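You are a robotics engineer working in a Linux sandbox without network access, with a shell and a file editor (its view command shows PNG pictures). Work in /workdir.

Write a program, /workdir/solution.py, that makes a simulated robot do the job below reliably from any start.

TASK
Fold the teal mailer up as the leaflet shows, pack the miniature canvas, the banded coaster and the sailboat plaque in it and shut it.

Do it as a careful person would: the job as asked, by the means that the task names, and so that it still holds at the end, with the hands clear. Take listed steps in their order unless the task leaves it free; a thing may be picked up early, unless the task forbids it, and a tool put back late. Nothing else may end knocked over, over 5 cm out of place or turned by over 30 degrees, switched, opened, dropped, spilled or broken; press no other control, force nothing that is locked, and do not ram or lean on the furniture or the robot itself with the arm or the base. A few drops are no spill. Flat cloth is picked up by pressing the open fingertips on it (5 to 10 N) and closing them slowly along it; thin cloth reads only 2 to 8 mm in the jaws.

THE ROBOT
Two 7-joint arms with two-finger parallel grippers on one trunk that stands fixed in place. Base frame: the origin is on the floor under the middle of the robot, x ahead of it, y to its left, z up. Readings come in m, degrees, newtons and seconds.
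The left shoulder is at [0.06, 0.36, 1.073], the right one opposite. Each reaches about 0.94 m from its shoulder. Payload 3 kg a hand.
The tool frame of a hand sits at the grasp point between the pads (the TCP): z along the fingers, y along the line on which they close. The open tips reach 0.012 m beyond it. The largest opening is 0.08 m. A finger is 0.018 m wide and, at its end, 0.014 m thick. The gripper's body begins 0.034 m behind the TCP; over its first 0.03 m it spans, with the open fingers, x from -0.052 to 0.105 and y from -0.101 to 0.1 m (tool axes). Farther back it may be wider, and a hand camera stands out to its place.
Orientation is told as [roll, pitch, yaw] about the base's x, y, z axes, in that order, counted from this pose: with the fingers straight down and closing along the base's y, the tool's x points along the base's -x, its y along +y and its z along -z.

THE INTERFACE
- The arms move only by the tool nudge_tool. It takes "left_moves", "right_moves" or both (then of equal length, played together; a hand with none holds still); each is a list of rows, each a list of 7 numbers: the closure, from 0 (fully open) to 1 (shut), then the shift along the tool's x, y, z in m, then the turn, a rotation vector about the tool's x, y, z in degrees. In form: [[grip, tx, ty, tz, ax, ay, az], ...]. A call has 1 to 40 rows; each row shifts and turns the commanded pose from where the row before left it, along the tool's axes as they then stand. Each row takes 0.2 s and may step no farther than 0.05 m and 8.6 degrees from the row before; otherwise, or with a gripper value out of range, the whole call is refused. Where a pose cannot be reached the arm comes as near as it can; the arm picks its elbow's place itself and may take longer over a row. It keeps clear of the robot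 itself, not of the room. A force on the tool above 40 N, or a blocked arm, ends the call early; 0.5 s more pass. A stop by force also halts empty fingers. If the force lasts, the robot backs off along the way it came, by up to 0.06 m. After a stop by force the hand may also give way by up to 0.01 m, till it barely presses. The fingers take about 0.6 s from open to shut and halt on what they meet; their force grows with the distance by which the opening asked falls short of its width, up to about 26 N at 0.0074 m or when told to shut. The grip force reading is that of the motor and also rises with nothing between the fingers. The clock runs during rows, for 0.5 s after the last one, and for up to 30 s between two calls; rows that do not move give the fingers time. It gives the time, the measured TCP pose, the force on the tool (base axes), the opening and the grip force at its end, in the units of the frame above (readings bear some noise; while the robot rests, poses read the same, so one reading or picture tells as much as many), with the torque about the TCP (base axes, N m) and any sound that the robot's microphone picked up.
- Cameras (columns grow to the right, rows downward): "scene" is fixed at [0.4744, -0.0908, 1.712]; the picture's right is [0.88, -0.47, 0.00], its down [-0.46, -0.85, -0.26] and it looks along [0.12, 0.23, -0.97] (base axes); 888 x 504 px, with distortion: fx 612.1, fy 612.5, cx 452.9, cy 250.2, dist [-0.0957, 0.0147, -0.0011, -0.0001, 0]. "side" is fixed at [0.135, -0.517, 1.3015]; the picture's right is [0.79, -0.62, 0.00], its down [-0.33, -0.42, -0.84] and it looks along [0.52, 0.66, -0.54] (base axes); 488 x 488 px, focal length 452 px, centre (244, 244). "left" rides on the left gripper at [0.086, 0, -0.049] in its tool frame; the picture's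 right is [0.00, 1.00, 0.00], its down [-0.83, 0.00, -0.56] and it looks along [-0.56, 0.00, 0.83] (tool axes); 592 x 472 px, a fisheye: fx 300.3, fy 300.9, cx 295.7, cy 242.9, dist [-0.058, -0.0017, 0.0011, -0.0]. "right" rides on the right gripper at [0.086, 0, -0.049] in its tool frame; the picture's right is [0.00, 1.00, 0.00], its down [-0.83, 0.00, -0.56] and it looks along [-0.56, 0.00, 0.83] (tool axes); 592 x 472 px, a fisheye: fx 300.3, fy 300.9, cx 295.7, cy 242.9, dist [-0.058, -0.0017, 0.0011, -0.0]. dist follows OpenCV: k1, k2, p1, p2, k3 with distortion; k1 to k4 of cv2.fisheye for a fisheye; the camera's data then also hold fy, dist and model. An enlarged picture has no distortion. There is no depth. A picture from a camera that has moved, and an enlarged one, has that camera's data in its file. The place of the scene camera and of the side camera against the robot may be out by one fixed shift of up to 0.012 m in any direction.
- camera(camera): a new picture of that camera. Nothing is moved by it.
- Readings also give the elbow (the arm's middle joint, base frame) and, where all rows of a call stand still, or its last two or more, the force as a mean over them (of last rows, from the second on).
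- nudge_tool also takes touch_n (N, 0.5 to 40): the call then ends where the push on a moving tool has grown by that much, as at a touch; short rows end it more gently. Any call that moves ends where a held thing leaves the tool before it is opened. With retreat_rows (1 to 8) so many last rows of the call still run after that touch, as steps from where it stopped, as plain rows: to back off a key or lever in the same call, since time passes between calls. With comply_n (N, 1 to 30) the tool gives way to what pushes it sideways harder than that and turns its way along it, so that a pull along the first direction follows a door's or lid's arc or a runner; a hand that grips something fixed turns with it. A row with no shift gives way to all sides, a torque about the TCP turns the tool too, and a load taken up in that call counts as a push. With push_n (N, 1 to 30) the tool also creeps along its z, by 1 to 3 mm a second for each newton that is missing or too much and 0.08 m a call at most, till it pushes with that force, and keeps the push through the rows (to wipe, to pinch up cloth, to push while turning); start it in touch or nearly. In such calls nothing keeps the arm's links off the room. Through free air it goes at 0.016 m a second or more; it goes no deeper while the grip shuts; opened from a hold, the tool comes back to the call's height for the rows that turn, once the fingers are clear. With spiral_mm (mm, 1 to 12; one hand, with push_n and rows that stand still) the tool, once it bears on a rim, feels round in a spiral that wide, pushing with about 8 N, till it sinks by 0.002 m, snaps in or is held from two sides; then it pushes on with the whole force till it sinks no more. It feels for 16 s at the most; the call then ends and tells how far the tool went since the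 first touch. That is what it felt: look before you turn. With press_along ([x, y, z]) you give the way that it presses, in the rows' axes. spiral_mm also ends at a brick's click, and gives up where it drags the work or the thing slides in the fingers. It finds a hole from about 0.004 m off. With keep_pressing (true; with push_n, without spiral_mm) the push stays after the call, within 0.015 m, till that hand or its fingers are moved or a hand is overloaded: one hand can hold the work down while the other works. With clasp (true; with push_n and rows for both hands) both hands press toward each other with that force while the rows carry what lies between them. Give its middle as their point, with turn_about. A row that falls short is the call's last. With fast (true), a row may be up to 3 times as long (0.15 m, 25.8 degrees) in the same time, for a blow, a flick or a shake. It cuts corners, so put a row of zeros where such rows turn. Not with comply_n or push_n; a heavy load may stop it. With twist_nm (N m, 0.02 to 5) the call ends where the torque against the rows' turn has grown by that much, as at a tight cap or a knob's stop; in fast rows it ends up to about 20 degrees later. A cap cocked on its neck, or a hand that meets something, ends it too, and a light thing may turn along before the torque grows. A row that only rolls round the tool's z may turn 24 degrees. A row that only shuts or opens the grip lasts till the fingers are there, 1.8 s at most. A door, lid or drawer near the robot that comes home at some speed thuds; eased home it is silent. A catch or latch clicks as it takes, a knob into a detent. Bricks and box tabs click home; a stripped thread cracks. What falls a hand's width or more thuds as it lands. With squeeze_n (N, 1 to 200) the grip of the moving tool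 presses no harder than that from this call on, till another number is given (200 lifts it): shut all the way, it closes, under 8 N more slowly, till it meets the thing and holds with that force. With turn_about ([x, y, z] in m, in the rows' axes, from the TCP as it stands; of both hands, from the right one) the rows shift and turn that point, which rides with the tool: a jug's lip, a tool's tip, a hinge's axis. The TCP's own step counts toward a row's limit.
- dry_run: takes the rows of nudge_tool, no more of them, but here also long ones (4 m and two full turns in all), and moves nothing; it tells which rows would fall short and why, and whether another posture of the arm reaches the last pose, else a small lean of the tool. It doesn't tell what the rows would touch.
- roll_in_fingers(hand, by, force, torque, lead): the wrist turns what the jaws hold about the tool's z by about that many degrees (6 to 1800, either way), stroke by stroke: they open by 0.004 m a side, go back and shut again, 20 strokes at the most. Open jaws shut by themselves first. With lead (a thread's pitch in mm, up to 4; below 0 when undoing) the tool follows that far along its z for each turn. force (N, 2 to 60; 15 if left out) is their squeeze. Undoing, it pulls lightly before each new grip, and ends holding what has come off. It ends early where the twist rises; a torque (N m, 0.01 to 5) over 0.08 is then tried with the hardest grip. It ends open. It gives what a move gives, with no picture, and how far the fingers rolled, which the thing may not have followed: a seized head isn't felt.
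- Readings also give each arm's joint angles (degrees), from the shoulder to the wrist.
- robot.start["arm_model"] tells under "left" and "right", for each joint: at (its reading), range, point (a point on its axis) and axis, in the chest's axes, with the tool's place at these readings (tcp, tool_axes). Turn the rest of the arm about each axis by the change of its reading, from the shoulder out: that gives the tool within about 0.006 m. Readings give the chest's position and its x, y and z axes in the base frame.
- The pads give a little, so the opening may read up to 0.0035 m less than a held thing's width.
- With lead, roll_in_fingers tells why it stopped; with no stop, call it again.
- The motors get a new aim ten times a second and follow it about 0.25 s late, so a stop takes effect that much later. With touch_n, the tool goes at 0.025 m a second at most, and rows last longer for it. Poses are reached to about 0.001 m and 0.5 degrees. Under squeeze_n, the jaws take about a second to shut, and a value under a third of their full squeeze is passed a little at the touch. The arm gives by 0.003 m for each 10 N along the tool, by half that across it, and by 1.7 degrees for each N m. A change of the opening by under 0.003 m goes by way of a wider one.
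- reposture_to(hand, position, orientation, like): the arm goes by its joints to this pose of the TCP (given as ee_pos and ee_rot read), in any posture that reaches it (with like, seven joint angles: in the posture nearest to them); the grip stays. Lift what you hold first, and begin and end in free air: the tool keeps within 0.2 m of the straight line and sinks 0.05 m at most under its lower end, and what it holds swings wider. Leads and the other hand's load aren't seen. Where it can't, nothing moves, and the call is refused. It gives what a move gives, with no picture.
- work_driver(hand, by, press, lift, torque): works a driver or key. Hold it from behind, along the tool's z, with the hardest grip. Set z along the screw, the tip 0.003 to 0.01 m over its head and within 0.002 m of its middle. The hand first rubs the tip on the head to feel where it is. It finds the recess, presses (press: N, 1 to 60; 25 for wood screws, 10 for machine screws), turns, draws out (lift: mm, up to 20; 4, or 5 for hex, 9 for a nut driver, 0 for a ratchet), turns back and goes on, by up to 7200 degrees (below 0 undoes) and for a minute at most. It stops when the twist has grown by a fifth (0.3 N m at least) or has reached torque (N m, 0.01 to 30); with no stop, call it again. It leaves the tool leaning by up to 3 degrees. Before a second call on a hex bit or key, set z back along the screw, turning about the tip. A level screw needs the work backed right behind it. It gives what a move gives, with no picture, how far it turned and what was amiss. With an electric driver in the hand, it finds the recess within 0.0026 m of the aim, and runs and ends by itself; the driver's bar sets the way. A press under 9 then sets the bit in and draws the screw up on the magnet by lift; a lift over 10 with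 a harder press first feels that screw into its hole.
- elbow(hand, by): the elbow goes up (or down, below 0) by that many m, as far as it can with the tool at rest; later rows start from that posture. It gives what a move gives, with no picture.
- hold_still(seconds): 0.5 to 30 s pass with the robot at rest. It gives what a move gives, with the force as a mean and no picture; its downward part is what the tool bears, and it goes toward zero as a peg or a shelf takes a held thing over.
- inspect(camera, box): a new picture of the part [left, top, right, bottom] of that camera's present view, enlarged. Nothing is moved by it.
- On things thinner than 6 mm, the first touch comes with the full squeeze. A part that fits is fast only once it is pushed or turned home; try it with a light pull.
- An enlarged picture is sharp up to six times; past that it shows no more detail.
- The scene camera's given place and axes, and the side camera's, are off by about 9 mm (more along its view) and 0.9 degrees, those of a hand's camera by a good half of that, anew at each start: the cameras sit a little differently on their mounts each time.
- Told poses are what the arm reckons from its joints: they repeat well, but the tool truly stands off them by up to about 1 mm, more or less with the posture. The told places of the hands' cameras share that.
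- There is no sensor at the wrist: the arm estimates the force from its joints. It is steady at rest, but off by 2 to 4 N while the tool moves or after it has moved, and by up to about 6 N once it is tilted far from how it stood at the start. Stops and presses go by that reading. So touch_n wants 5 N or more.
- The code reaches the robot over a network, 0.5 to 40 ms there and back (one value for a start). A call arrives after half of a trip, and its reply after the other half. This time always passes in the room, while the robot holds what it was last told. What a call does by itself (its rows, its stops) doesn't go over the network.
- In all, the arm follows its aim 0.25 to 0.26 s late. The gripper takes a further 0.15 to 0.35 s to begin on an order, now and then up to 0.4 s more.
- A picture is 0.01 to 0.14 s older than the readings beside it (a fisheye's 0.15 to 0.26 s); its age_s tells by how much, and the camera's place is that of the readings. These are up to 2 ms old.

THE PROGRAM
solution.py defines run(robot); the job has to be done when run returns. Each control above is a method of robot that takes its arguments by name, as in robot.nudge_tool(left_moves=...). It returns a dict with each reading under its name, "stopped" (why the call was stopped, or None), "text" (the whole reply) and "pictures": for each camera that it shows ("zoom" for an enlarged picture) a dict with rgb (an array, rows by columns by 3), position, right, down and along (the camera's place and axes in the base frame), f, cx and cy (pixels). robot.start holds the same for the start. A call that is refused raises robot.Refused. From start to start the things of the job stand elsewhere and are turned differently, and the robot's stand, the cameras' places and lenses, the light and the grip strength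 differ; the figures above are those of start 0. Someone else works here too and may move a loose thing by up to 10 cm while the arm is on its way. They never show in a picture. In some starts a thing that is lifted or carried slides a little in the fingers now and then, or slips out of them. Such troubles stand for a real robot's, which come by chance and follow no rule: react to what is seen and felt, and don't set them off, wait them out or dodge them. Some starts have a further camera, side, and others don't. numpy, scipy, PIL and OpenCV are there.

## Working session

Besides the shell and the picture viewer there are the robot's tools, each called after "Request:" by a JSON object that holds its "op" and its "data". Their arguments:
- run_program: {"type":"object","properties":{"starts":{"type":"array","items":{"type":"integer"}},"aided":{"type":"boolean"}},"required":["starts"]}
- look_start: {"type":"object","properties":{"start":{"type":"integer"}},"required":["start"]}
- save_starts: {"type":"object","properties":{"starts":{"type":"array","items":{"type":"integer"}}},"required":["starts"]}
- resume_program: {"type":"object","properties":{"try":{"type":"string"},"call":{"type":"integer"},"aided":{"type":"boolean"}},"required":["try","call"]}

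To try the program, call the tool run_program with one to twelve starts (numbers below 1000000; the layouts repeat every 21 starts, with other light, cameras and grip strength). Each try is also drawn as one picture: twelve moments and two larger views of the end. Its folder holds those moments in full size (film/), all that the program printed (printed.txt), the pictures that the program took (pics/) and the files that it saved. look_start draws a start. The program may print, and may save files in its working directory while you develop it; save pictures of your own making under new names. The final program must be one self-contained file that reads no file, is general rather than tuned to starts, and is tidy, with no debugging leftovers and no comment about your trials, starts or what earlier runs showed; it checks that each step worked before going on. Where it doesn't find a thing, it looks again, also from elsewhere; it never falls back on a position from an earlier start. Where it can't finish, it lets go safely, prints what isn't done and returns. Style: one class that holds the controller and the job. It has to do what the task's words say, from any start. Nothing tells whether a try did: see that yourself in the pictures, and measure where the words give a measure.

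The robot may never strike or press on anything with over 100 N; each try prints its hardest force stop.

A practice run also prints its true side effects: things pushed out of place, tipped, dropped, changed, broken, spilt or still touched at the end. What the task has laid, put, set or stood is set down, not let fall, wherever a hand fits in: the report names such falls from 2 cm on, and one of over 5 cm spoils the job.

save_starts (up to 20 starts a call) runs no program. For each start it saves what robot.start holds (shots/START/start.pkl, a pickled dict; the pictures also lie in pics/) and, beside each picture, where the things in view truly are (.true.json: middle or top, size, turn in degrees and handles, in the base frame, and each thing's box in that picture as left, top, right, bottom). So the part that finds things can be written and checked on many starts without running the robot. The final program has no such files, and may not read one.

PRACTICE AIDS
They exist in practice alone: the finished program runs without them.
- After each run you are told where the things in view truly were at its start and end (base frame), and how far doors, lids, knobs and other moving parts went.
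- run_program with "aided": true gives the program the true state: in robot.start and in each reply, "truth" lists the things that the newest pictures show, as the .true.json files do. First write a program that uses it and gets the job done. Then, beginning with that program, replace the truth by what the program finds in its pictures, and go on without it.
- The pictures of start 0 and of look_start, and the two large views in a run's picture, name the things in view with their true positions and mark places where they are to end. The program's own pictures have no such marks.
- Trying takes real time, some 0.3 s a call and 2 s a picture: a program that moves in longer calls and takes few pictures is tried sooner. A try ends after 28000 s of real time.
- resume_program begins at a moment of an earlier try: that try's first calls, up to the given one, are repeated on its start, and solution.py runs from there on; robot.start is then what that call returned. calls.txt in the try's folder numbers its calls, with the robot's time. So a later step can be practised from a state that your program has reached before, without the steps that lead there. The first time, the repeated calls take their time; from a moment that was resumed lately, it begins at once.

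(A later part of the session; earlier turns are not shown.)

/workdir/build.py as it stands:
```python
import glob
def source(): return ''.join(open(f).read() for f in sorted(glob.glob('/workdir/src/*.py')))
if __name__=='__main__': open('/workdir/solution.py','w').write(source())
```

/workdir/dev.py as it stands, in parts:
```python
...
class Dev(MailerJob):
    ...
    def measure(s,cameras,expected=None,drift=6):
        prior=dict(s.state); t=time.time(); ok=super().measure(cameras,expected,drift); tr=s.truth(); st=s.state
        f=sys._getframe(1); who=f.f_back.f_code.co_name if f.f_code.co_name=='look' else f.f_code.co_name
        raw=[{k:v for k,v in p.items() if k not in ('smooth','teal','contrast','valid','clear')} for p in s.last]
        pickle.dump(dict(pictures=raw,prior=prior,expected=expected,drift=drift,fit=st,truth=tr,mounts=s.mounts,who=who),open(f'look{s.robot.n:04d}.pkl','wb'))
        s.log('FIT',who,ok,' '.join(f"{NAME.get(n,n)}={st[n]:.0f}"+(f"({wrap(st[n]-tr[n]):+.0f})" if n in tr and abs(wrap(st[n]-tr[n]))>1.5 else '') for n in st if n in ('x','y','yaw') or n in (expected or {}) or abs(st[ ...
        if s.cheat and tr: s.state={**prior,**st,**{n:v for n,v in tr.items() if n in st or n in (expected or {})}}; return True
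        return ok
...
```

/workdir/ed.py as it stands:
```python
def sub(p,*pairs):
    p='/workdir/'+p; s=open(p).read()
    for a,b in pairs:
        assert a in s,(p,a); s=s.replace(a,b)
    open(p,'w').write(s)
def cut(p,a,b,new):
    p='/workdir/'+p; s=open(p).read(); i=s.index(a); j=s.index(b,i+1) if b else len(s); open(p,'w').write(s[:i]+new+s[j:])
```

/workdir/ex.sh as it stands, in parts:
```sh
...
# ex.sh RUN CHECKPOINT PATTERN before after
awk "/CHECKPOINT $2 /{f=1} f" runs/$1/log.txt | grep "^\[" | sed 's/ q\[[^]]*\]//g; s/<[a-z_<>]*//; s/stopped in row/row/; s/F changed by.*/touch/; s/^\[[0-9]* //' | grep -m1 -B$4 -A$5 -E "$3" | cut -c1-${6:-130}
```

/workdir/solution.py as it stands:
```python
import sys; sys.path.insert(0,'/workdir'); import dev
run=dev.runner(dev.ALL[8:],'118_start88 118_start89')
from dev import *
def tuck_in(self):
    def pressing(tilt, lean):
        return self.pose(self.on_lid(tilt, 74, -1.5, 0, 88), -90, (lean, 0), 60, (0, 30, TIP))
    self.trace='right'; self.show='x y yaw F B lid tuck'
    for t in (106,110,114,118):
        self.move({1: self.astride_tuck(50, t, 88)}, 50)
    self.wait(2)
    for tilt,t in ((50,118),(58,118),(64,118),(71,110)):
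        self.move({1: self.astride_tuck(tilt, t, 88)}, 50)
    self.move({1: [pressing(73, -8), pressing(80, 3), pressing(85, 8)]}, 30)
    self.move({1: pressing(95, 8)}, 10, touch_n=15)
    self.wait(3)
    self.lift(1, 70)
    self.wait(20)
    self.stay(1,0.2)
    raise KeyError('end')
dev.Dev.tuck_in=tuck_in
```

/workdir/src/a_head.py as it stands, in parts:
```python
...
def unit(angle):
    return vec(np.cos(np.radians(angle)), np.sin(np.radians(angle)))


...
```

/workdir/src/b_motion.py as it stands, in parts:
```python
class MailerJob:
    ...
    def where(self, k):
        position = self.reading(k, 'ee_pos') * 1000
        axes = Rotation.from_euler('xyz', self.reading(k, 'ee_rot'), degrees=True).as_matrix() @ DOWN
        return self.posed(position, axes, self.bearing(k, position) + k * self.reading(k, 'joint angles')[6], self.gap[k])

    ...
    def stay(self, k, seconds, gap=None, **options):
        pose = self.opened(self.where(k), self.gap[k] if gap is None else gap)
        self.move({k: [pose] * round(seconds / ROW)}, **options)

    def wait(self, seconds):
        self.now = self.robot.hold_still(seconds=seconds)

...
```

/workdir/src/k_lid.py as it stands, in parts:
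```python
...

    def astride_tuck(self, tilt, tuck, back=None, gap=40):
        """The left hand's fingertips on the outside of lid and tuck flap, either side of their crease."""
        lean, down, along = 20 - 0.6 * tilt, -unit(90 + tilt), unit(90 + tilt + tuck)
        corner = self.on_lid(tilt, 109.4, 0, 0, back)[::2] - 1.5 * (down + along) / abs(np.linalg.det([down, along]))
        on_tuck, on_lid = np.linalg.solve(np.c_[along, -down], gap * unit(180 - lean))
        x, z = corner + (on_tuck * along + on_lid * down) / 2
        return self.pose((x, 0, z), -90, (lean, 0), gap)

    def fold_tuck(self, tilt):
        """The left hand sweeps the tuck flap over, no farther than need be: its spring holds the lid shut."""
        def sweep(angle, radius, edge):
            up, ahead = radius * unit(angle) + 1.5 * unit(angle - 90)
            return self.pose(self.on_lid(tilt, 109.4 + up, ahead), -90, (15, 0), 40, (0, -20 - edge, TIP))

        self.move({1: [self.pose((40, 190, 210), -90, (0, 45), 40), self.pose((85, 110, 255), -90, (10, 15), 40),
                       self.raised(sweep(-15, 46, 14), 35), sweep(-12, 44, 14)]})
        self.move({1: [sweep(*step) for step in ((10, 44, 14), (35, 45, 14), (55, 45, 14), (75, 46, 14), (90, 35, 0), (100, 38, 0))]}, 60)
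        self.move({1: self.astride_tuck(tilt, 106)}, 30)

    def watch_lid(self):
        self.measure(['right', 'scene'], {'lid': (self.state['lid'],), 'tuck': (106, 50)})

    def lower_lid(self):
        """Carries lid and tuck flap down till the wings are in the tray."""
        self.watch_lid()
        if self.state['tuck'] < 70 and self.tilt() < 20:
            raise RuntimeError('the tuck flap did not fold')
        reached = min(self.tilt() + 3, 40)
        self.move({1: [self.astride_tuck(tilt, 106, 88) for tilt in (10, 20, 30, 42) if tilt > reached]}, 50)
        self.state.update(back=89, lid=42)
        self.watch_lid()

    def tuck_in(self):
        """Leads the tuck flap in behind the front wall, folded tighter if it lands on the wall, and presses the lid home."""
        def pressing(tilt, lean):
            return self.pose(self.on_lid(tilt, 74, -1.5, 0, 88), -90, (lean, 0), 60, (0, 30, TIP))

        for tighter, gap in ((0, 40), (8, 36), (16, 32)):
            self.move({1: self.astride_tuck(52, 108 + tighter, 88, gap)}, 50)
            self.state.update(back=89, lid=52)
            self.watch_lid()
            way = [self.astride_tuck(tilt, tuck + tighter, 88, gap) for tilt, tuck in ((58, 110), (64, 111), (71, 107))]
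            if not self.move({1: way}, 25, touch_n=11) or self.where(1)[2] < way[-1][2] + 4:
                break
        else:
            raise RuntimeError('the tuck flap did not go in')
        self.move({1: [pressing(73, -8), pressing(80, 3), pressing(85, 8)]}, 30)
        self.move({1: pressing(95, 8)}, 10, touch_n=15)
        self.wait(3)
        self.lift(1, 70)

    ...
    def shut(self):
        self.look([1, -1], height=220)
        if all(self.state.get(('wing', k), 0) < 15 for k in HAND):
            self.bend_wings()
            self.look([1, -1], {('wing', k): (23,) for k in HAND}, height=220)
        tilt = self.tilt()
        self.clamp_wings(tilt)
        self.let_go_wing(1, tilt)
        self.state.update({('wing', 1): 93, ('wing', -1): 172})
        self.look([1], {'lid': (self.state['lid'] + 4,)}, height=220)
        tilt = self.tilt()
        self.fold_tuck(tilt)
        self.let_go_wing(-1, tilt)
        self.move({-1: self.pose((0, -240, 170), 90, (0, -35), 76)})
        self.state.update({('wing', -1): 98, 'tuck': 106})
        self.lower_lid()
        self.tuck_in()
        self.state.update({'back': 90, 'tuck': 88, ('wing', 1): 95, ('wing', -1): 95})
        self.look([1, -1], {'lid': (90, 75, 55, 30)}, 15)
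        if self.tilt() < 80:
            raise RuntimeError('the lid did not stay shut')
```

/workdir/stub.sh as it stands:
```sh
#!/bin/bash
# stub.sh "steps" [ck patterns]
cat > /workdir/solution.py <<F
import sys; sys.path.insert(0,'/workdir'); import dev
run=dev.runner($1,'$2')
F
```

Request:
{"op": "resume_program", "data": {"try": "runs/118_start89", "call": 365, "aided": true}}

```text
start 89: the program ran to its end; ended at 606 s after 65 calls; force stops 0; side effects: none; picture: runs/122_start89/film.png
truly, at the start (base frame, m): teal mailer middle [0.668, 0.042, 0.741], turned -152.0 degrees; miniature canvas middle [0.689, -0.296, 0.748], turned 143.0 degrees; teal mailer inside top [0.67, 0.038, 0.743], turned -152.0 degrees; banded coaster middle [0.58, -0.223, 0.748], turned -61.0 degrees; sailboat plaque middle [0.435, -0.096, 0.749], turned 19.0 degrees; teal mailer front wall middle [0.628, 0.117, 0.741], turned to 0.0 degrees (shut 90.0, open 0.0); teal mailer left front ear middle [0.729, 0.17, 0.741], turned to -0.0 degrees (shut 90.0, open 0.0); teal mailer left outer wall middle [0.776, 0.1, 0.741], turned to -0.0 degrees (shut 90.0, open 0.0); teal mailer left wall top middle [0.804, 0.115, 0.741], turned to 0.0 degrees (shut 90.0, open 0.0); teal mailer right front ear middle [0.527, 0.061, 0.741], turned to -0.0 degrees (shut 90.0, open 0.0); teal mailer left inner wall middle [0.832, 0.131, 0.741], turned to 0.0 degrees (shut 90.0, open 0.0); teal mailer back wall middle [0.709, -0.034, 0.741], turned to -0.0 degrees (shut 90.0, open 0.0); teal mailer left back ear middle [0.809, 0.022, 0.741], turned to 0.0 degrees (shut 90.0, open 0.0); teal mailer right outer wall middle [0.56, -0.016, 0.741], turned to -0.0 degrees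 (shut 90.0, open 0.0); teal mailer right wall top middle [0.532, -0.032, 0.741], turned to 0.0 degrees (shut 90.0, open 0.0); teal mailer right inner wall middle [0.504, -0.047, 0.741], turned to 0.0 degrees (shut 90.0, open 0.0)
truly, at the end (base frame, m): teal mailer middle [0.691, 0.019, 0.741], turned -87.0 degrees; miniature canvas middle [0.692, 0.054, 0.751], turned -176.0 degrees; teal mailer inside top [0.695, 0.019, 0.743], turned -87.0 degrees; banded coaster middle [0.716, -0.018, 0.751], turned -61.0 degrees; sailboat plaque middle [0.669, -0.014, 0.752], turned -87.0 degrees; top knob middle [0.873, 0.349, 0.76], turned -135.0 degrees; spacer tube middle [0.925, 0.401, 0.787], turned -135.0 degrees; teal mailer left lid wing middle [0.747, 0.125, 0.855], turned to 0.0 degrees (shut 90.0, open 0.0); teal mailer left wall top middle [0.686, 0.109, 0.8], turned to 88.6 degrees (shut 90.0, open 0.0); mailer leaflet middle [0.944, -0.266, 0.873], turned -133.0 degrees; teal mailer left outer wall middle [0.685, 0.112, 0.771], turned to 89.5 degrees (shut 90.0, open 0.0); teal mailer right lid wing middle [0.758, -0.081, 0.855], turned to -1.3 degrees (shut 90.0, open 0.0); teal mailer left inner wall middle [0.686, 0.105, 0.771], turned to 90.7 degrees (shut 90.0, open 0.0)
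truly, parts that move: teal mailer front wall turns from 90 (shut) to 0 (open) degrees: 0 at the start, 0 to 88.8 on the way, 88.8 at the end; teal mailer left front ear turns from 90 (shut) to 0 (open) degrees: -0 at the start, -0 to 89.5 on the way, 89.5 at the end; teal mailer left outer wall turns from 90 (shut) to 0 (open) degrees: -0 at the start, -0 to 89.5 on the way, 89.5 at the end; teal mailer left wall top turns from 90 (shut) to 0 (open) degrees: 0 at the start, 0 to 88.6 on the way, 88.6 at the end; teal mailer right front ear turns from 90 (shut) to 0 (open) degrees: -0 at the start, -0 to -0 on the way, -0 at the end; teal mailer left inner wall turns from 90 (shut) to 0 (open) degrees: 0 at the start, 0 to 90.7 on the way, 90.7 at the end; teal mailer back wall turns from 90 (shut) to 0 (open) degrees: -0 at the start, -0 to 85.2 on the way, 85.2 at the end; teal mailer left back ear turns from 90 (shut) to 0 (open) degrees: 0 at the start, 0 to 89.4 on the way, 89.4 at the end
Trying again: a pose was out of reach.
Trying again: the mailer was not found.
Stopped: the mailer was not found. Not done: slide the blank to the edge, raise the front wall, raise the back wall, set the front crease, fold the ears, fold the right side, fold the left side, pack the things, place the tray, shut the lid.
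```

```bash
cd /workdir; grep "^\[" runs/122_start89/log.txt | sed 's/<[a-z_<>]*//; s/stopped in row/row/; s/F changed by.*/touch/; s/^\[[0-9]* //; s/ q\[[^]]*\]//g; s/plaque.*//; s/canvas.*//' | grep -m1 -B30 EXC | cut -c1-130
```

```text
grep: runs/122_start89/log.txt: No such file or directory
```

```bash
cd /workdir; sed -i '/^from dev import \*/d' solution.py
```

```text
(no output)
```

Request:
{"op": "resume_program", "data": {"try": "runs/118_start89", "call": 365, "aided": true}}

```text
start 89: the program ran to its end; ended at 625 s after 73 calls; force stops 0; side effects: mailer lid is still touched; mailer flap is still touched; picture: runs/123_start89/film.png
truly, at the start (base frame, m): teal mailer middle [0.668, 0.042, 0.741], turned -152.0 degrees; miniature canvas middle [0.689, -0.296, 0.748], turned 143.0 degrees; teal mailer inside top [0.67, 0.038, 0.743], turned -152.0 degrees; banded coaster middle [0.58, -0.223, 0.748], turned -61.0 degrees; sailboat plaque middle [0.435, -0.096, 0.749], turned 19.0 degrees; teal mailer front wall middle [0.628, 0.117, 0.741], turned to 0.0 degrees (shut 90.0, open 0.0); teal mailer left front ear middle [0.729, 0.17, 0.741], turned to -0.0 degrees (shut 90.0, open 0.0); teal mailer left outer wall middle [0.776, 0.1, 0.741], turned to -0.0 degrees (shut 90.0, open 0.0); teal mailer left wall top middle [0.804, 0.115, 0.741], turned to 0.0 degrees (shut 90.0, open 0.0); teal mailer right front ear middle [0.527, 0.061, 0.741], turned to -0.0 degrees (shut 90.0, open 0.0); teal mailer left inner wall middle [0.832, 0.131, 0.741], turned to 0.0 degrees (shut 90.0, open 0.0); teal mailer back wall middle [0.709, -0.034, 0.741], turned to -0.0 degrees (shut 90.0, open 0.0); teal mailer left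 back ear middle [0.809, 0.022, 0.741], turned to 0.0 degrees (shut 90.0, open 0.0); teal mailer right outer wall middle [0.56, -0.016, 0.741], turned to -0.0 degrees (shut 90.0, open 0.0); teal mailer right wall top middle [0.532, -0.032, 0.741], turned to 0.0 degrees (shut 90.0, open 0.0); teal mailer right inner wall middle [0.504, -0.047, 0.741], turned to 0.0 degrees (shut 90.0, open 0.0)
truly, at the end (base frame, m): teal mailer middle [0.59, -0.015, 0.741], turned -90.0 degrees; miniature canvas middle [0.591, 0.022, 0.751], turned -179.0 degrees; teal mailer inside top [0.594, -0.015, 0.743], turned -90.0 degrees; banded coaster middle [0.61, -0.056, 0.751], turned -66.0 degrees; sailboat plaque middle [0.561, -0.048, 0.752], turned -91.0 degrees; teal mailer tuck flap middle [0.526, -0.015, 0.808], turned to 65.5 degrees (shut 90.0, open 0.0); teal mailer front wall middle [0.533, -0.015, 0.77], turned to 88.8 degrees (shut 90.0, open 0.0); teal mailer lid middle [0.595, -0.015, 0.814], turned to 76.3 degrees (shut 90.0, open 0.0); teal mailer right lid wing middle [0.589, -0.092, 0.794], turned to 103.1 degrees (shut 90.0, open 0.0); teal mailer left lid wing middle [0.589, 0.066, 0.793], turned to 92.8 degrees (shut 90.0, open 0.0); teal mailer right wall top middle [0.59, -0.106, 0.8], turned to 80.8 degrees (shut 90.0, open 0.0); teal mailer right front ear middle [0.558, -0.105, 0.77], turned to 89.5 degrees (shut 90.0, open 0.0); teal mailer left wall top middle [0.59, 0.075, 0.8], turned to 88.5 degrees (shut 90.0, open 0.0); teal mailer right inner wall middle [0.59, -0.102, 0.772], turned to 98.4 degrees (shut 90.0, open 0.0); teal mailer right outer wall middle [0.59, -0.109, 0.771], turned to 89.6 degrees (shut 90.0, open 0.0); teal mailer left outer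 wall middle [0.59, 0.078, 0.771], turned to 89.5 degrees (shut 90.0, open 0.0)
truly, parts that move: teal mailer front wall turns from 90 (shut) to 0 (open) degrees: 0 at the start, 0 to 88.9 on the way, 88.8 at the end; teal mailer left front ear turns from 90 (shut) to 0 (open) degrees: -0 at the start, -0 to 89.5 on the way, 89.5 at the end; teal mailer left outer wall turns from 90 (shut) to 0 (open) degrees: -0 at the start, -0 to 89.5 on the way, 89.5 at the end; teal mailer left wall top turns from 90 (shut) to 0 (open) degrees: 0 at the start, 0 to 88.6 on the way, 88.5 at the end; teal mailer right front ear turns from 90 (shut) to 0 (open) degrees: -0 at the start, -0 to 89.5 on the way, 89.5 at the end; teal mailer left inner wall turns from 90 (shut) to 0 (open) degrees: 0 at the start, 0 to 90.8 on the way, 90.8 at the end; teal mailer back wall turns from 90 (shut) to 0 (open) degrees: -0 at the start, -0 to 87.8 on the way, 87.8 at the end; teal mailer left back ear turns from 90 (shut) to 0 (open) degrees: 0 at the start, 0 to 89.4 on the way, 89.4 at the end
resumed 118_start89/ck_pack_all.pkl 0.3
FAILED shut 625 NameError("name 'TIP' is not defined")
```

```bash
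cd /workdir; cat > tl.sh <<'E'
grep "^\[" runs/$1/log.txt | sed 's/<[a-z_<>]*//; s/stopped in row/row/; s/F changed by.*/touch/; s/^\[[0-9]* //; s/ q\[[^]]*\]//g; s/plaque.*//; s/canvas.*//' | tail -$2 | cut -c1-${3:-130}
E
bash tl.sh 123_start89 31
```

```text
#403]   look |L [-31 179 221] F[ 0 -1 1] op79.6
#406] FIT shut True Ro=90 Rt=90(+9) Ri=96(-3) x=568 y=-16(-2) yaw=-2 lid=5 eRB=87(-3) eRF=87(-3)
#407]   fold_tuck |L [107 1 202] F[-1 -2 1] op39.6
#408]   fold_tuck |L [ 45 -1 161] F[ 1 -1 6] op39.4
#409]   fold_tuck |L [ 45 0 153] F[ 0 -1 6] op39.7
#410]   stay |R [ 58 -43 130] F[-2 0 -1] op76.1
#411]   let_go_wing |R [ 38 -131 129] F[-3 2 0] op76.0
#412]   shut |R [ 1 -240 169] F[-1 1 -1] op76.0
#415] FIT watch_lid True Li=97(+6) Rt=90(+9) Ri=95(-3) x=572 y=-17(-2) yaw=-0 lid=7(-2) wR=98(-5) tuck=103(-2)
#416]   lower_lid |L [-13 0 116] F[-3 0 4] op40.6
#419] FIT watch_lid True Li=97(+6) Rt=90(+9) Ri=95(-3) x=571 y=-17(-2) yaw=0 lid=43 wR=98(-5) tuck=124(+17)
#420]   tuck_in |L [-19 0 106] F[-2 0 4] op40.8
#421]      TRUE x=572 y=-15 yaw=0 F=89 B=88 lid=52 tuck=104 oaster[ 21 -39  11] 
#422]   tuck_in |L [-17 -1 106] F[-4 1 5] op40.7
#423]      TRUE x=574 y=-16 yaw=0 F=89 B=88 lid=53 tuck=103 oaster[ 22 -38  11] 
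#424]   tuck_in |L [-16 0 104] F[-4 0 5] op40.6
#425]      TRUE x=577 y=-16 yaw=0 F=89 B=88 lid=55 tuck=102 oaster[ 21 -38  11] 
#426]   tuck_in |L [-13 0 102] F[-4 0 4] op40.6
#427]      TRUE x=581 y=-16 yaw=0 F=89 B=88 lid=57 tuck=99 oaster[ 22 -38  11] 
#429]   tuck_in |L [-13 1 101] F[-4 0 3] op40.3
#430]      TRUE x=583 y=-15 yaw=0 F=89 B=88 lid=58 tuck=97 oaster[ 21 -39  11] 
#431]   tuck_in |L [-18 0 92] F[-1 0 4] op40.2
#432]      TRUE x=586 y=-15 yaw=0 F=89 B=88 lid=66 tuck=87 oaster[ 21 -39  11] 
#434]   tuck_in |L [-20 0 86] F[-1 -1 3] op39.8
#435]      TRUE x=593 y=-15 yaw=0 F=89 lid=71 tuck=71 oaster[ 20 -40  11] 
#435]   tuck_in |L [-20 0 86] F[-1 -1 3] op39.8
#436]      TRUE x=593 y=-15 yaw=0 F=89 lid=71 tuck=71 oaster[ 20 -40  11] 
#437]   tuck_in |L [-28 0 76] F[ 0 -1 3] op39.8
#438]      TRUE x=590 y=-15 yaw=0 F=89 lid=76 tuck=66 oaster[ 20 -41  11] 
#438] EXC Traceback (most recent call last):
#438] Traceback (most recent call last):
```

```bash
cd /workdir; python3 - <<'E'
from ed import sub,cut
sub('src/k_lid.py',
("def astride_tuck(self, tilt, tuck, back=None, gap=40):","def astride_tuck(self, tilt, tuck, lean, gap, back=88):"),
("lean, down, along = 20 - 0.6 * tilt, -unit","down, along = -unit"),
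("self.astride_tuck(tilt, 106)}","self.astride_tuck(tilt, 106, 20 - 0.6 * tilt, 40, self.state['back'])}"),
("[self.astride_tuck(tilt, 106, 88) for","[self.astride_tuck(tilt, 106, 20 - 0.6 * tilt, 40) for"),
("""        self.state.update(back=89, lid=42)
        self.watch_lid()
""","""        self.state.update(back=89, lid=42)
"""))
cut('src/k_lid.py',"        for tighter, gap in","        else:\n            raise RuntimeError('the tuck flap did not go",
'''        self.stay(1, 0.8, 60)
        for tighter in (0, 5, 10):
            self.move({1: self.astride_tuck(48, 102, 1, 60)}, 50)
            self.state['lid'] = 48
            self.watch_lid()
            way = [self.astride_tuck(tilt, tuck + tighter, lean, 60)
                   for tilt, tuck, lean in ((52, 109, -1), (58, 112, -6), (64, 112, -11), (71, 107, -7.5))]
            if not self.move({1: way}, 25, touch_n=12) or self.where(1)[2] < way[-1][2] + 2:
                break
''')
sub('src/k_lid.py',("""        \"\"\"Leads the tuck flap in behind the front wall, folded tighter if it lands on the wall, and presses the lid home.\"\"\"
""","""        \"\"\"Leads the tuck flap in behind the front wall, folded tighter if it lands on it, and presses the lid home.

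        The fingers stand wide apart: with short levers they would push the tray away instead of folding the flap.
        \"\"\"
"""))
E
./stub.sh "dev.ALL[8:]" "118_start88 118_start89"; cat >> solution.py <<'E'
old=dev.Dev.tuck_in; mv=dev.Dev.move
def move(s,ways,*a,**kw):
    if kw.get('touch_n')==12 and s.trace:
        for p in ways[1]:
            r=mv(s,{1:p},*a,**kw)
            if r: break
        return r
    return mv(s,ways,*a,**kw)
def tuck_in(self):
    self.trace='right'; self.show='x y yaw F B lid tuck'
    old(self); self.wait(20); self.stay(1,0.2); self.trace=''
dev.Dev.tuck_in=tuck_in; dev.Dev.move=move
E
```

```text
(no output)
```

Request:
{"op": "resume_program", "data": {"try": "runs/118_start89", "call": 365, "aided": true}}

```text
start 89: the program ran to its end; ended at 665 s after 91 calls; force stops 0; side effects: none; picture: runs/124_start89/film.png
truly, at the start (base frame, m): teal mailer middle [0.668, 0.042, 0.741], turned -152.0 degrees; miniature canvas middle [0.689, -0.296, 0.748], turned 143.0 degrees; teal mailer inside top [0.67, 0.038, 0.743], turned -152.0 degrees; banded coaster middle [0.58, -0.223, 0.748], turned -61.0 degrees; sailboat plaque middle [0.435, -0.096, 0.749], turned 19.0 degrees; teal mailer front wall middle [0.628, 0.117, 0.741], turned to 0.0 degrees (shut 90.0, open 0.0); teal mailer left front ear middle [0.729, 0.17, 0.741], turned to -0.0 degrees (shut 90.0, open 0.0); teal mailer left outer wall middle [0.776, 0.1, 0.741], turned to -0.0 degrees (shut 90.0, open 0.0); teal mailer left wall top middle [0.804, 0.115, 0.741], turned to 0.0 degrees (shut 90.0, open 0.0); teal mailer right front ear middle [0.527, 0.061, 0.741], turned to -0.0 degrees (shut 90.0, open 0.0); teal mailer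 left inner wall middle [0.832, 0.131, 0.741], turned to 0.0 degrees (shut 90.0, open 0.0); teal mailer back wall middle [0.709, -0.034, 0.741], turned to -0.0 degrees (shut 90.0, open 0.0); teal mailer left back ear middle [0.809, 0.022, 0.741], turned to 0.0 degrees (shut 90.0, open 0.0); teal mailer right outer wall middle [0.56, -0.016, 0.741], turned to -0.0 degrees (shut 90.0, open 0.0); teal mailer right wall top middle [0.532, -0.032, 0.741], turned to 0.0 degrees (shut 90.0, open 0.0); teal mailer right inner wall middle [0.504, -0.047, 0.741], turned to 0.0 degrees (shut 90.0, open 0.0)
truly, at the end (base frame, m): teal mailer middle [0.567, -0.012, 0.741], turned -91.0 degrees; miniature canvas middle [0.57, 0.025, 0.751], turned 180.0 degrees; teal mailer inside top [0.571, -0.012, 0.743], turned -91.0 degrees; banded coaster middle [0.588, -0.052, 0.751], turned -65.0 degrees; sailboat plaque middle [0.54, -0.045, 0.752], turned -90.0 degrees; top knob middle [0.873, 0.349, 0.76], turned -135.0 degrees; spacer tube middle [0.925, 0.401, 0.787], turned -135.0 degrees; teal mailer right wall top middle [0.565, -0.102, 0.8], turned to 80.7 degrees (shut 90.0, open 0.0); mailer leaflet middle [0.944, -0.266, 0.873], turned -133.0 degrees; teal mailer right outer wall middle [0.565, -0.105, 0.771], turned to 89.6 degrees (shut 90.0, open 0.0); teal mailer right inner wall middle [0.565, -0.098, 0.772], turned to 98.5 degrees (shut 90.0, open 0.0)
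truly, parts that move: teal mailer front wall turns from 90 (shut) to 0 (open) degrees: 0 at the start, 0 to 88.9 on the way, 88.7 at the end; teal mailer left front ear turns from 90 (shut) to 0 (open) degrees: -0 at the start, -0 to 89.5 on the way, 89.5 at the end; teal mailer left outer wall turns from 90 (shut) to 0 (open) degrees: -0 at the start, -0 to 89.5 on the way, 89.5 at the end; teal mailer left wall top turns from 90 (shut) to 0 (open) degrees: 0 at the start, 0 to 88.6 on the way, 88.5 at the end; teal mailer right front ear turns from 90 (shut) to 0 (open) degrees: -0 at the start, -0 to 89.5 on the way, 89.5 at the end; teal mailer left inner wall turns from 90 (shut) to 0 (open) degrees: 0 at the start, 0 to 90.8 on the way, 90.8 at the end; teal mailer back wall turns from 90 (shut) to 0 (open) degrees: -0 at the start, -0 to 89.3 on the way, 89 at the end; teal mailer left back ear turns from 90 (shut) to 0 (open) degrees: 0 at the start, 0 to 89.4 on the way, 89.4 at the end
resumed 118_start89/ck_pack_all.pkl 0.3
OK 665
```

```bash
cd /workdir; bash tl.sh 124_start89 38 110 | sed 's/oaster.*//'
```

```text
#411]   let_go_wing |R [ 38 -130 129] F[-1 2 1] op76.0
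#412]   shut |R [ 1 -240 169] F[-1 2 -1] op76.0
#415] FIT watch_lid True Li=97(+6) Ro=88(-2) Rt=90(+9) Ri=95(-3) x=570 y=-14(-2) yaw=-1 lid=8 wR=98(-5) tuck=1
#416]   lower_lid |L [-13 -1 116] F[-2 0 4] op40.7
#417]   stay |L [-13 0 116] F[-3 -1 3] op59.8
#418]      TRUE x=572 y=-13 yaw=0 F=89 B=89 lid=40 tuck=97 
#419]   tuck_in |L [-12 0 100] F[-2 1 5] op60.4
#420]      TRUE x=573 y=-12 yaw=-1 F=89 B=89 lid=48 tuck=100 
#423] FIT watch_lid True Li=97(+6) Rt=90(+9) Ri=95(-3) x=572 y=-14(-2) yaw=-1 F=92(+3) lid=50 wR=98(-5) tuck=1
#424]   tuck_in |L [-12 -1 93] F[-3 0 6] op60.4
#425]      TRUE x=575 y=-13 yaw=-1 F=89 B=89 lid=53 tuck=104 
#426]   tuck_in |L [-12 0 83] F[-2 -1 7] op60.6
#427]      TRUE x=580 y=-12 yaw=-1 F=89 B=89 lid=62 tuck=102 
#428]   tuck_in |L [-14 0 76] F[1 0 3] op60.5
#429]      TRUE x=580 y=-12 yaw=-1 F=89 B=89 lid=67 tuck=101 
#430]   tuck_in |L [-17 0 73] F[0 2 5] op59.9
#431]      TRUE x=580 y=-12 yaw=-1 F=89 B=89 lid=74 tuck=100 
#432]   tuck_in |L [-46 -1 71] F[-2 0 5] op59.3
#433]      TRUE x=566 y=-12 yaw=-1 F=89 B=89 lid=86 tuck=93 
#434]   tuck_in |L [-45 0 63] F[-6 -1 13] op58.4
#435]      TRUE x=567 y=-12 yaw=-1 F=89 B=89 lid=93 tuck=86 
#437]   lift |L [-45 1 65] F[-1 0 0] op59.6
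#438]      TRUE x=567 y=-12 yaw=-1 F=89 B=89 lid=93 tuck=86 
#439]   lift |L [-44 -1 133] F[-1 -1 0] op59.6
#440]      TRUE x=567 y=-12 yaw=-1 F=89 B=89 lid=93 tuck=86 
#442]   stay |L [-44 -1 134] F[-2 0 0] op59.6
#443]      TRUE x=567 y=-12 yaw=-1 F=89 B=89 lid=93 tuck=86 
#444]   look |L [-30 180 190] F[-2 -1 2] op79.6 |R [ -30 -181 190] F[-2 1 2] op80.0
#448] FIT shut True Lo=86(-4) Li=97(+6) Rt=90(+10) Ri=95(-4) x=567 y=-14(-2) yaw=-1 B=87 lid=116(+23) wR=95(-8
#448] CHECKPOINT shut 448 {'x': 567, 'y': -12, 'yaw': -1, 'F': 89, 'Lo': 90, 'Lt': 88, 'Li': 91, 'Ro': 90, 'Rt
#449]   stay |L [-26 180 190] F[-2 -1 1] op79.6
#450]   lift |L [-26 180 197] F[-2 -1 0] op79.6
#451]   lift |L [-26 180 200] F[-2 -1 -1] op79.6
#452]   stay |R [ -24 -181 190] F[-2 1 1] op80.0
#453]   lift |R [ -25 -181 197] F[-1 2 0] op80.0
#454]   lift |R [ -24 -181 200] F[-1 2 0] op80.0
#455]   rest |L [ 32 474 280] F[-1 -1 1] op79.6
#456]   rest |R [ 54 -446 279] F[-1 -1 0] op80.0
```

```bash
cd /workdir; python3 - <<'E'
from ed import sub,cut
sub('src/k_lid.py',
("def astride_tuck(self, tilt, tuck, lean, gap, back=88):","def astride_tuck(self, tilt, tuck, back=88):"),
("down, along = -unit","lean, down, along = 20 - 0.6 * tilt, -unit"),
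("gap * unit(180 - lean))","40 * unit(180 - lean))"),
("-90, (lean, 0), gap)\n","-90, (lean, 0), 40)\n"),
("self.move({1: self.astride_tuck(tilt, 106, 20 - 0.6 * tilt, 40, self.state['back'])}, 30)",
 "self.move({1: [self.astride_tuck(tilt, tuck, self.state['back']) for tuck in (106, 119, 119, 119, 119, 110)]}, 30)"),
("[self.astride_tuck(tilt, 106, 20 - 0.6 * tilt, 40) for","[self.astride_tuck(tilt, 110) for"),
("""        self.state.update(back=89, lid=42)
""","""        self.state.update(back=89, lid=42)
        self.watch_lid()
"""),("'tuck': (106, 50)","'tuck': (110, 50)"),("'tuck': 106}","'tuck': 110}"),
("""        \"\"\"Leads the tuck flap in behind the front wall, folded tighter if it lands on it, and presses the lid home.

        The fingers stand wide apart: with short levers they would push the tray away instead of folding the flap.
        \"\"\"
""","""        \"\"\"Leads the tuck flap in behind the front wall and presses the lid home.\"\"\"
"""))
cut('src/k_lid.py',"        self.stay(1, 0.8, 60)","        self.move({1: [pressing(73",
'''        self.move({1: self.astride_tuck(52, 111)}, 50)
        self.state['lid'] = 52
        self.watch_lid()
        self.move({1: [self.astride_tuck(*step) for step in ((58, 112), (64, 112), (71, 107))]}, 50)
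''')
E
./stub.sh "dev.ALL[8:]" "118_start88 118_start89"; cat >> solution.py <<'E'
old=dev.Dev.fold_tuck; old2=dev.Dev.tuck_in; mv=dev.Dev.move
def move(s,ways,*a,**kw):
    if s.trace and len(ways.get(1,[]))==3 and s.state.get('lid')>45 and a==(50,):
        for p in ways[1]: r=mv(s,{1:p},*a,**kw)
        return r
    return mv(s,ways,*a,**kw)
def fold_tuck(self,t):
    old(self,t); self.trace='right'; self.show='x y yaw F B lid tuck wR'
def tuck_in(self):
    old2(self); self.trace=''; self.wait(20); self.trace='right'; self.stay(1,0.2); self.trace=''
dev.Dev.tuck_in=tuck_in; dev.Dev.move=move; dev.Dev.fold_tuck=fold_tuck
E
```

```text
(no output)
```

Request:
{"op": "resume_program", "data": {"try": "runs/118_start89", "call": 365, "aided": true}}

```text
start 89: the program ran to its end; ended at 666 s after 94 calls; force stops 0; side effects: none; picture: runs/125_start89/film.png
truly, at the start (base frame, m): teal mailer middle [0.668, 0.042, 0.741], turned -152.0 degrees; miniature canvas middle [0.689, -0.296, 0.748], turned 143.0 degrees; teal mailer inside top [0.67, 0.038, 0.743], turned -152.0 degrees; banded coaster middle [0.58, -0.223, 0.748], turned -61.0 degrees; sailboat plaque middle [0.435, -0.096, 0.749], turned 19.0 degrees; teal mailer front wall middle [0.628, 0.117, 0.741], turned to 0.0 degrees (shut 90.0, open 0.0); teal mailer left front ear middle [0.729, 0.17, 0.741], turned to -0.0 degrees (shut 90.0, open 0.0); teal mailer left outer wall middle [0.776, 0.1, 0.741], turned to -0.0 degrees (shut 90.0, open 0.0); teal mailer left wall top middle [0.804, 0.115, 0.741], turned to 0.0 degrees (shut 90.0, open 0.0); teal mailer right front ear middle [0.527, 0.061, 0.741], turned to -0.0 degrees (shut 90.0, open 0.0); teal mailer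 left inner wall middle [0.832, 0.131, 0.741], turned to 0.0 degrees (shut 90.0, open 0.0); teal mailer back wall middle [0.709, -0.034, 0.741], turned to -0.0 degrees (shut 90.0, open 0.0); teal mailer left back ear middle [0.809, 0.022, 0.741], turned to 0.0 degrees (shut 90.0, open 0.0); teal mailer right outer wall middle [0.56, -0.016, 0.741], turned to -0.0 degrees (shut 90.0, open 0.0); teal mailer right wall top middle [0.532, -0.032, 0.741], turned to 0.0 degrees (shut 90.0, open 0.0); teal mailer right inner wall middle [0.504, -0.047, 0.741], turned to 0.0 degrees (shut 90.0, open 0.0)
truly, at the end (base frame, m): teal mailer middle [0.568, -0.008, 0.741], turned -91.0 degrees; miniature canvas middle [0.571, 0.028, 0.751], turned -179.0 degrees; teal mailer inside top [0.572, -0.008, 0.743], turned -91.0 degrees; banded coaster middle [0.588, -0.049, 0.751], turned -66.0 degrees; sailboat plaque middle [0.541, -0.042, 0.752], turned -92.0 degrees; top knob middle [0.873, 0.349, 0.76], turned -135.0 degrees; spacer tube middle [0.925, 0.401, 0.787], turned -135.0 degrees; teal mailer right wall top middle [0.566, -0.098, 0.8], turned to 80.7 degrees (shut 90.0, open 0.0); mailer leaflet middle [0.944, -0.266, 0.873], turned -133.0 degrees; teal mailer left wall top middle [0.57, 0.082, 0.8], turned to 88.5 degrees (shut 90.0, open 0.0); teal mailer right outer wall middle [0.566, -0.102, 0.771], turned to 89.6 degrees (shut 90.0, open 0.0)
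truly, parts that move: teal mailer front wall turns from 90 (shut) to 0 (open) degrees: 0 at the start, 0 to 88.9 on the way, 88.8 at the end; teal mailer left front ear turns from 90 (shut) to 0 (open) degrees: -0 at the start, -0 to 89.5 on the way, 89.5 at the end; teal mailer left outer wall turns from 90 (shut) to 0 (open) degrees: -0 at the start, -0 to 89.5 on the way, 89.5 at the end; teal mailer left wall top turns from 90 (shut) to 0 (open) degrees: 0 at the start, 0 to 88.6 on the way, 88.5 at the end; teal mailer right front ear turns from 90 (shut) to 0 (open) degrees: -0 at the start, -0 to 89.5 on the way, 89.5 at the end; teal mailer left inner wall turns from 90 (shut) to 0 (open) degrees: 0 at the start, 0 to 90.8 on the way, 90.8 at the end; teal mailer back wall turns from 90 (shut) to 0 (open) degrees: -0 at the start, -0 to 89.6 on the way, 89.6 at the end; teal mailer left back ear turns from 90 (shut) to 0 (open) degrees: 0 at the start, 0 to 89.4 on the way, 89.4 at the end
resumed 118_start89/ck_pack_all.pkl 0.3
OK 666
```

```bash
cd /workdir; bash tl.sh 125_start89 43 150 | sed 's/oaster.*//; s/ [LR][oti]=[^ ]*//g' | head -34
```

```text
#407]   fold_tuck |L [105 1 203] F[-1 -1 2] op40.0
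#408]   fold_tuck |L [ 45 1 160] F[ 2 -1 5] op39.8
#409]   fold_tuck |L [ 44 -1 149] F[-3 0 1] op40.6
#410]   stay |R [ 58 -48 129] F[-2 1 0] op75.8
#411]      TRUE x=570 y=-9 yaw=-2 B=85 lid=5 wR=123 tuck=111 
#412]   let_go_wing |R [ 38 -130 130] F[-2 3 0] op75.7
#413]      TRUE x=570 y=-10 yaw=-2 B=85 lid=6 wR=103 tuck=111 
#414]   shut |R [ 0 -240 171] F[-1 1 -1] op75.7
#415]      TRUE x=570 y=-10 yaw=-2 B=85 lid=6 wR=103 tuck=111 
#418] FIT watch_lid True x=570 y=-11 yaw=-2 lid=4(-2) wR=99(-5) tuck=110
#419]   lower_lid |L [-12 0 116] F[-1 -1 3] op41.2
#420]      TRUE x=569 y=-9 yaw=-2 F=89 B=89 lid=42 wR=103 tuck=110 
#423] FIT watch_lid True x=568 y=-11(-2) yaw=-2 lid=45(+3) wR=99(-5) tuck=51(-59)
#424]   tuck_in |L [-18 0 102] F[-2 2 4] op41.5
#425]      TRUE x=569 y=-9 yaw=-2 F=89 B=89 lid=52 wR=103 tuck=110 
#428] FIT watch_lid True x=568 y=-11(-2) yaw=-1 F=93(+4) lid=50(-2) wR=99(-5) tuck=113(+3)
#429]   tuck_in |L [-21 0 94] F[-2 -2 5] op41.6
#430]      TRUE x=570 y=-9 yaw=-1 F=89 B=89 lid=58 wR=103 tuck=109 
#431]   tuck_in |L [-24 0 86] F[0 1 4] op41.8
#432]      TRUE x=571 y=-9 yaw=-1 F=89 B=89 lid=65 wR=103 tuck=108 
#433]   tuck_in |L [-28 0 76] F[-1 0 4] op40.9
#434]      TRUE x=571 y=-9 yaw=-1 F=89 B=90 lid=72 wR=103 tuck=105 
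#435]   tuck_in |L [-46 0 72] F[-1 0 3] op59.8
#436]      TRUE x=567 y=-9 yaw=-1 F=89 B=90 lid=85 wR=103 tuck=93 
#437]   tuck_in |L [-44 0 63] F[-5 0 11] op58.8
#438]      TRUE x=568 y=-8 yaw=-1 F=89 B=90 lid=93 wR=103 tuck=87 
#440]   lift |L [-44 1 66] F[-1 -1 0] op59.9
#441]      TRUE x=568 y=-8 yaw=-1 F=89 B=90 lid=93 wR=103 tuck=86 
#442]   lift |L [-44 -2 133] F[-1 0 1] op59.9
#443]      TRUE x=568 y=-8 yaw=-1 F=89 B=90 lid=93 wR=103 tuck=86 
#445]   stay |L [-44 -2 133] F[-2 -1 1] op59.9
#446]      TRUE x=568 y=-8 yaw=-1 F=89 B=90 lid=93 wR=103 tuck=86 
#447]   look |L [-30 180 190] F[-1 0 0] op79.9 |R [ -30 -180 190] F[-1 1 0] op79.7
#451] FIT shut True x=567 y=-10(-2) yaw=-1 F=91(+3) B=87 lid=115(+22) wL=95(+3) wR=95(-8)
```

```bash
cd /workdir; python3 - <<'E'
from ed import sub,cut
sub('src/k_lid.py',
("((58, 112), (64, 112), (71, 107))","((58, 114), (64, 114), (71, 108))"),
("self.astride_tuck(52, 111)","self.astride_tuck(52, 112)"),
("""    def watch_lid(self):
        self.measure(['right', 'scene'], {'lid': (self.state['lid'],), 'tuck': (110, 50)})
""","""    def watch_lid(self, *tucks):
        self.measure(['right', 'scene'], {'lid': (self.state['lid'],), 'tuck': (110, *tucks)})
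"""),
("""        self.watch_lid()
        if self.state['tuck']""","""        self.watch_lid(50)
        if self.state['tuck']"""))
E
python3 build.py; python3 -m pyflakes solution.py; awk 'length>130' solution.py | wc -l; wc -l solution.py; cp solution.py sol_v1.py; grep -n "truth\|open(\|print(" solution.py
```

```text
1
1588 solution.py
527:    def footprint(self, state):
544:            shape = cv2.resize(self.footprint(middle)[:250, :250].astype(np.float32), (125, 125), interpolation=cv2.INTER_AREA)
578:        blank = self.footprint(self.state)
1551:                print(f'Trying again: {error}.')
1580:                print(f"Stopped: {error}. Not done: {', '.join(list(steps)[number:])}.")
1583:            print('The mailer is folded, packed and shut.')
python3.13: No module named pyflakes
```

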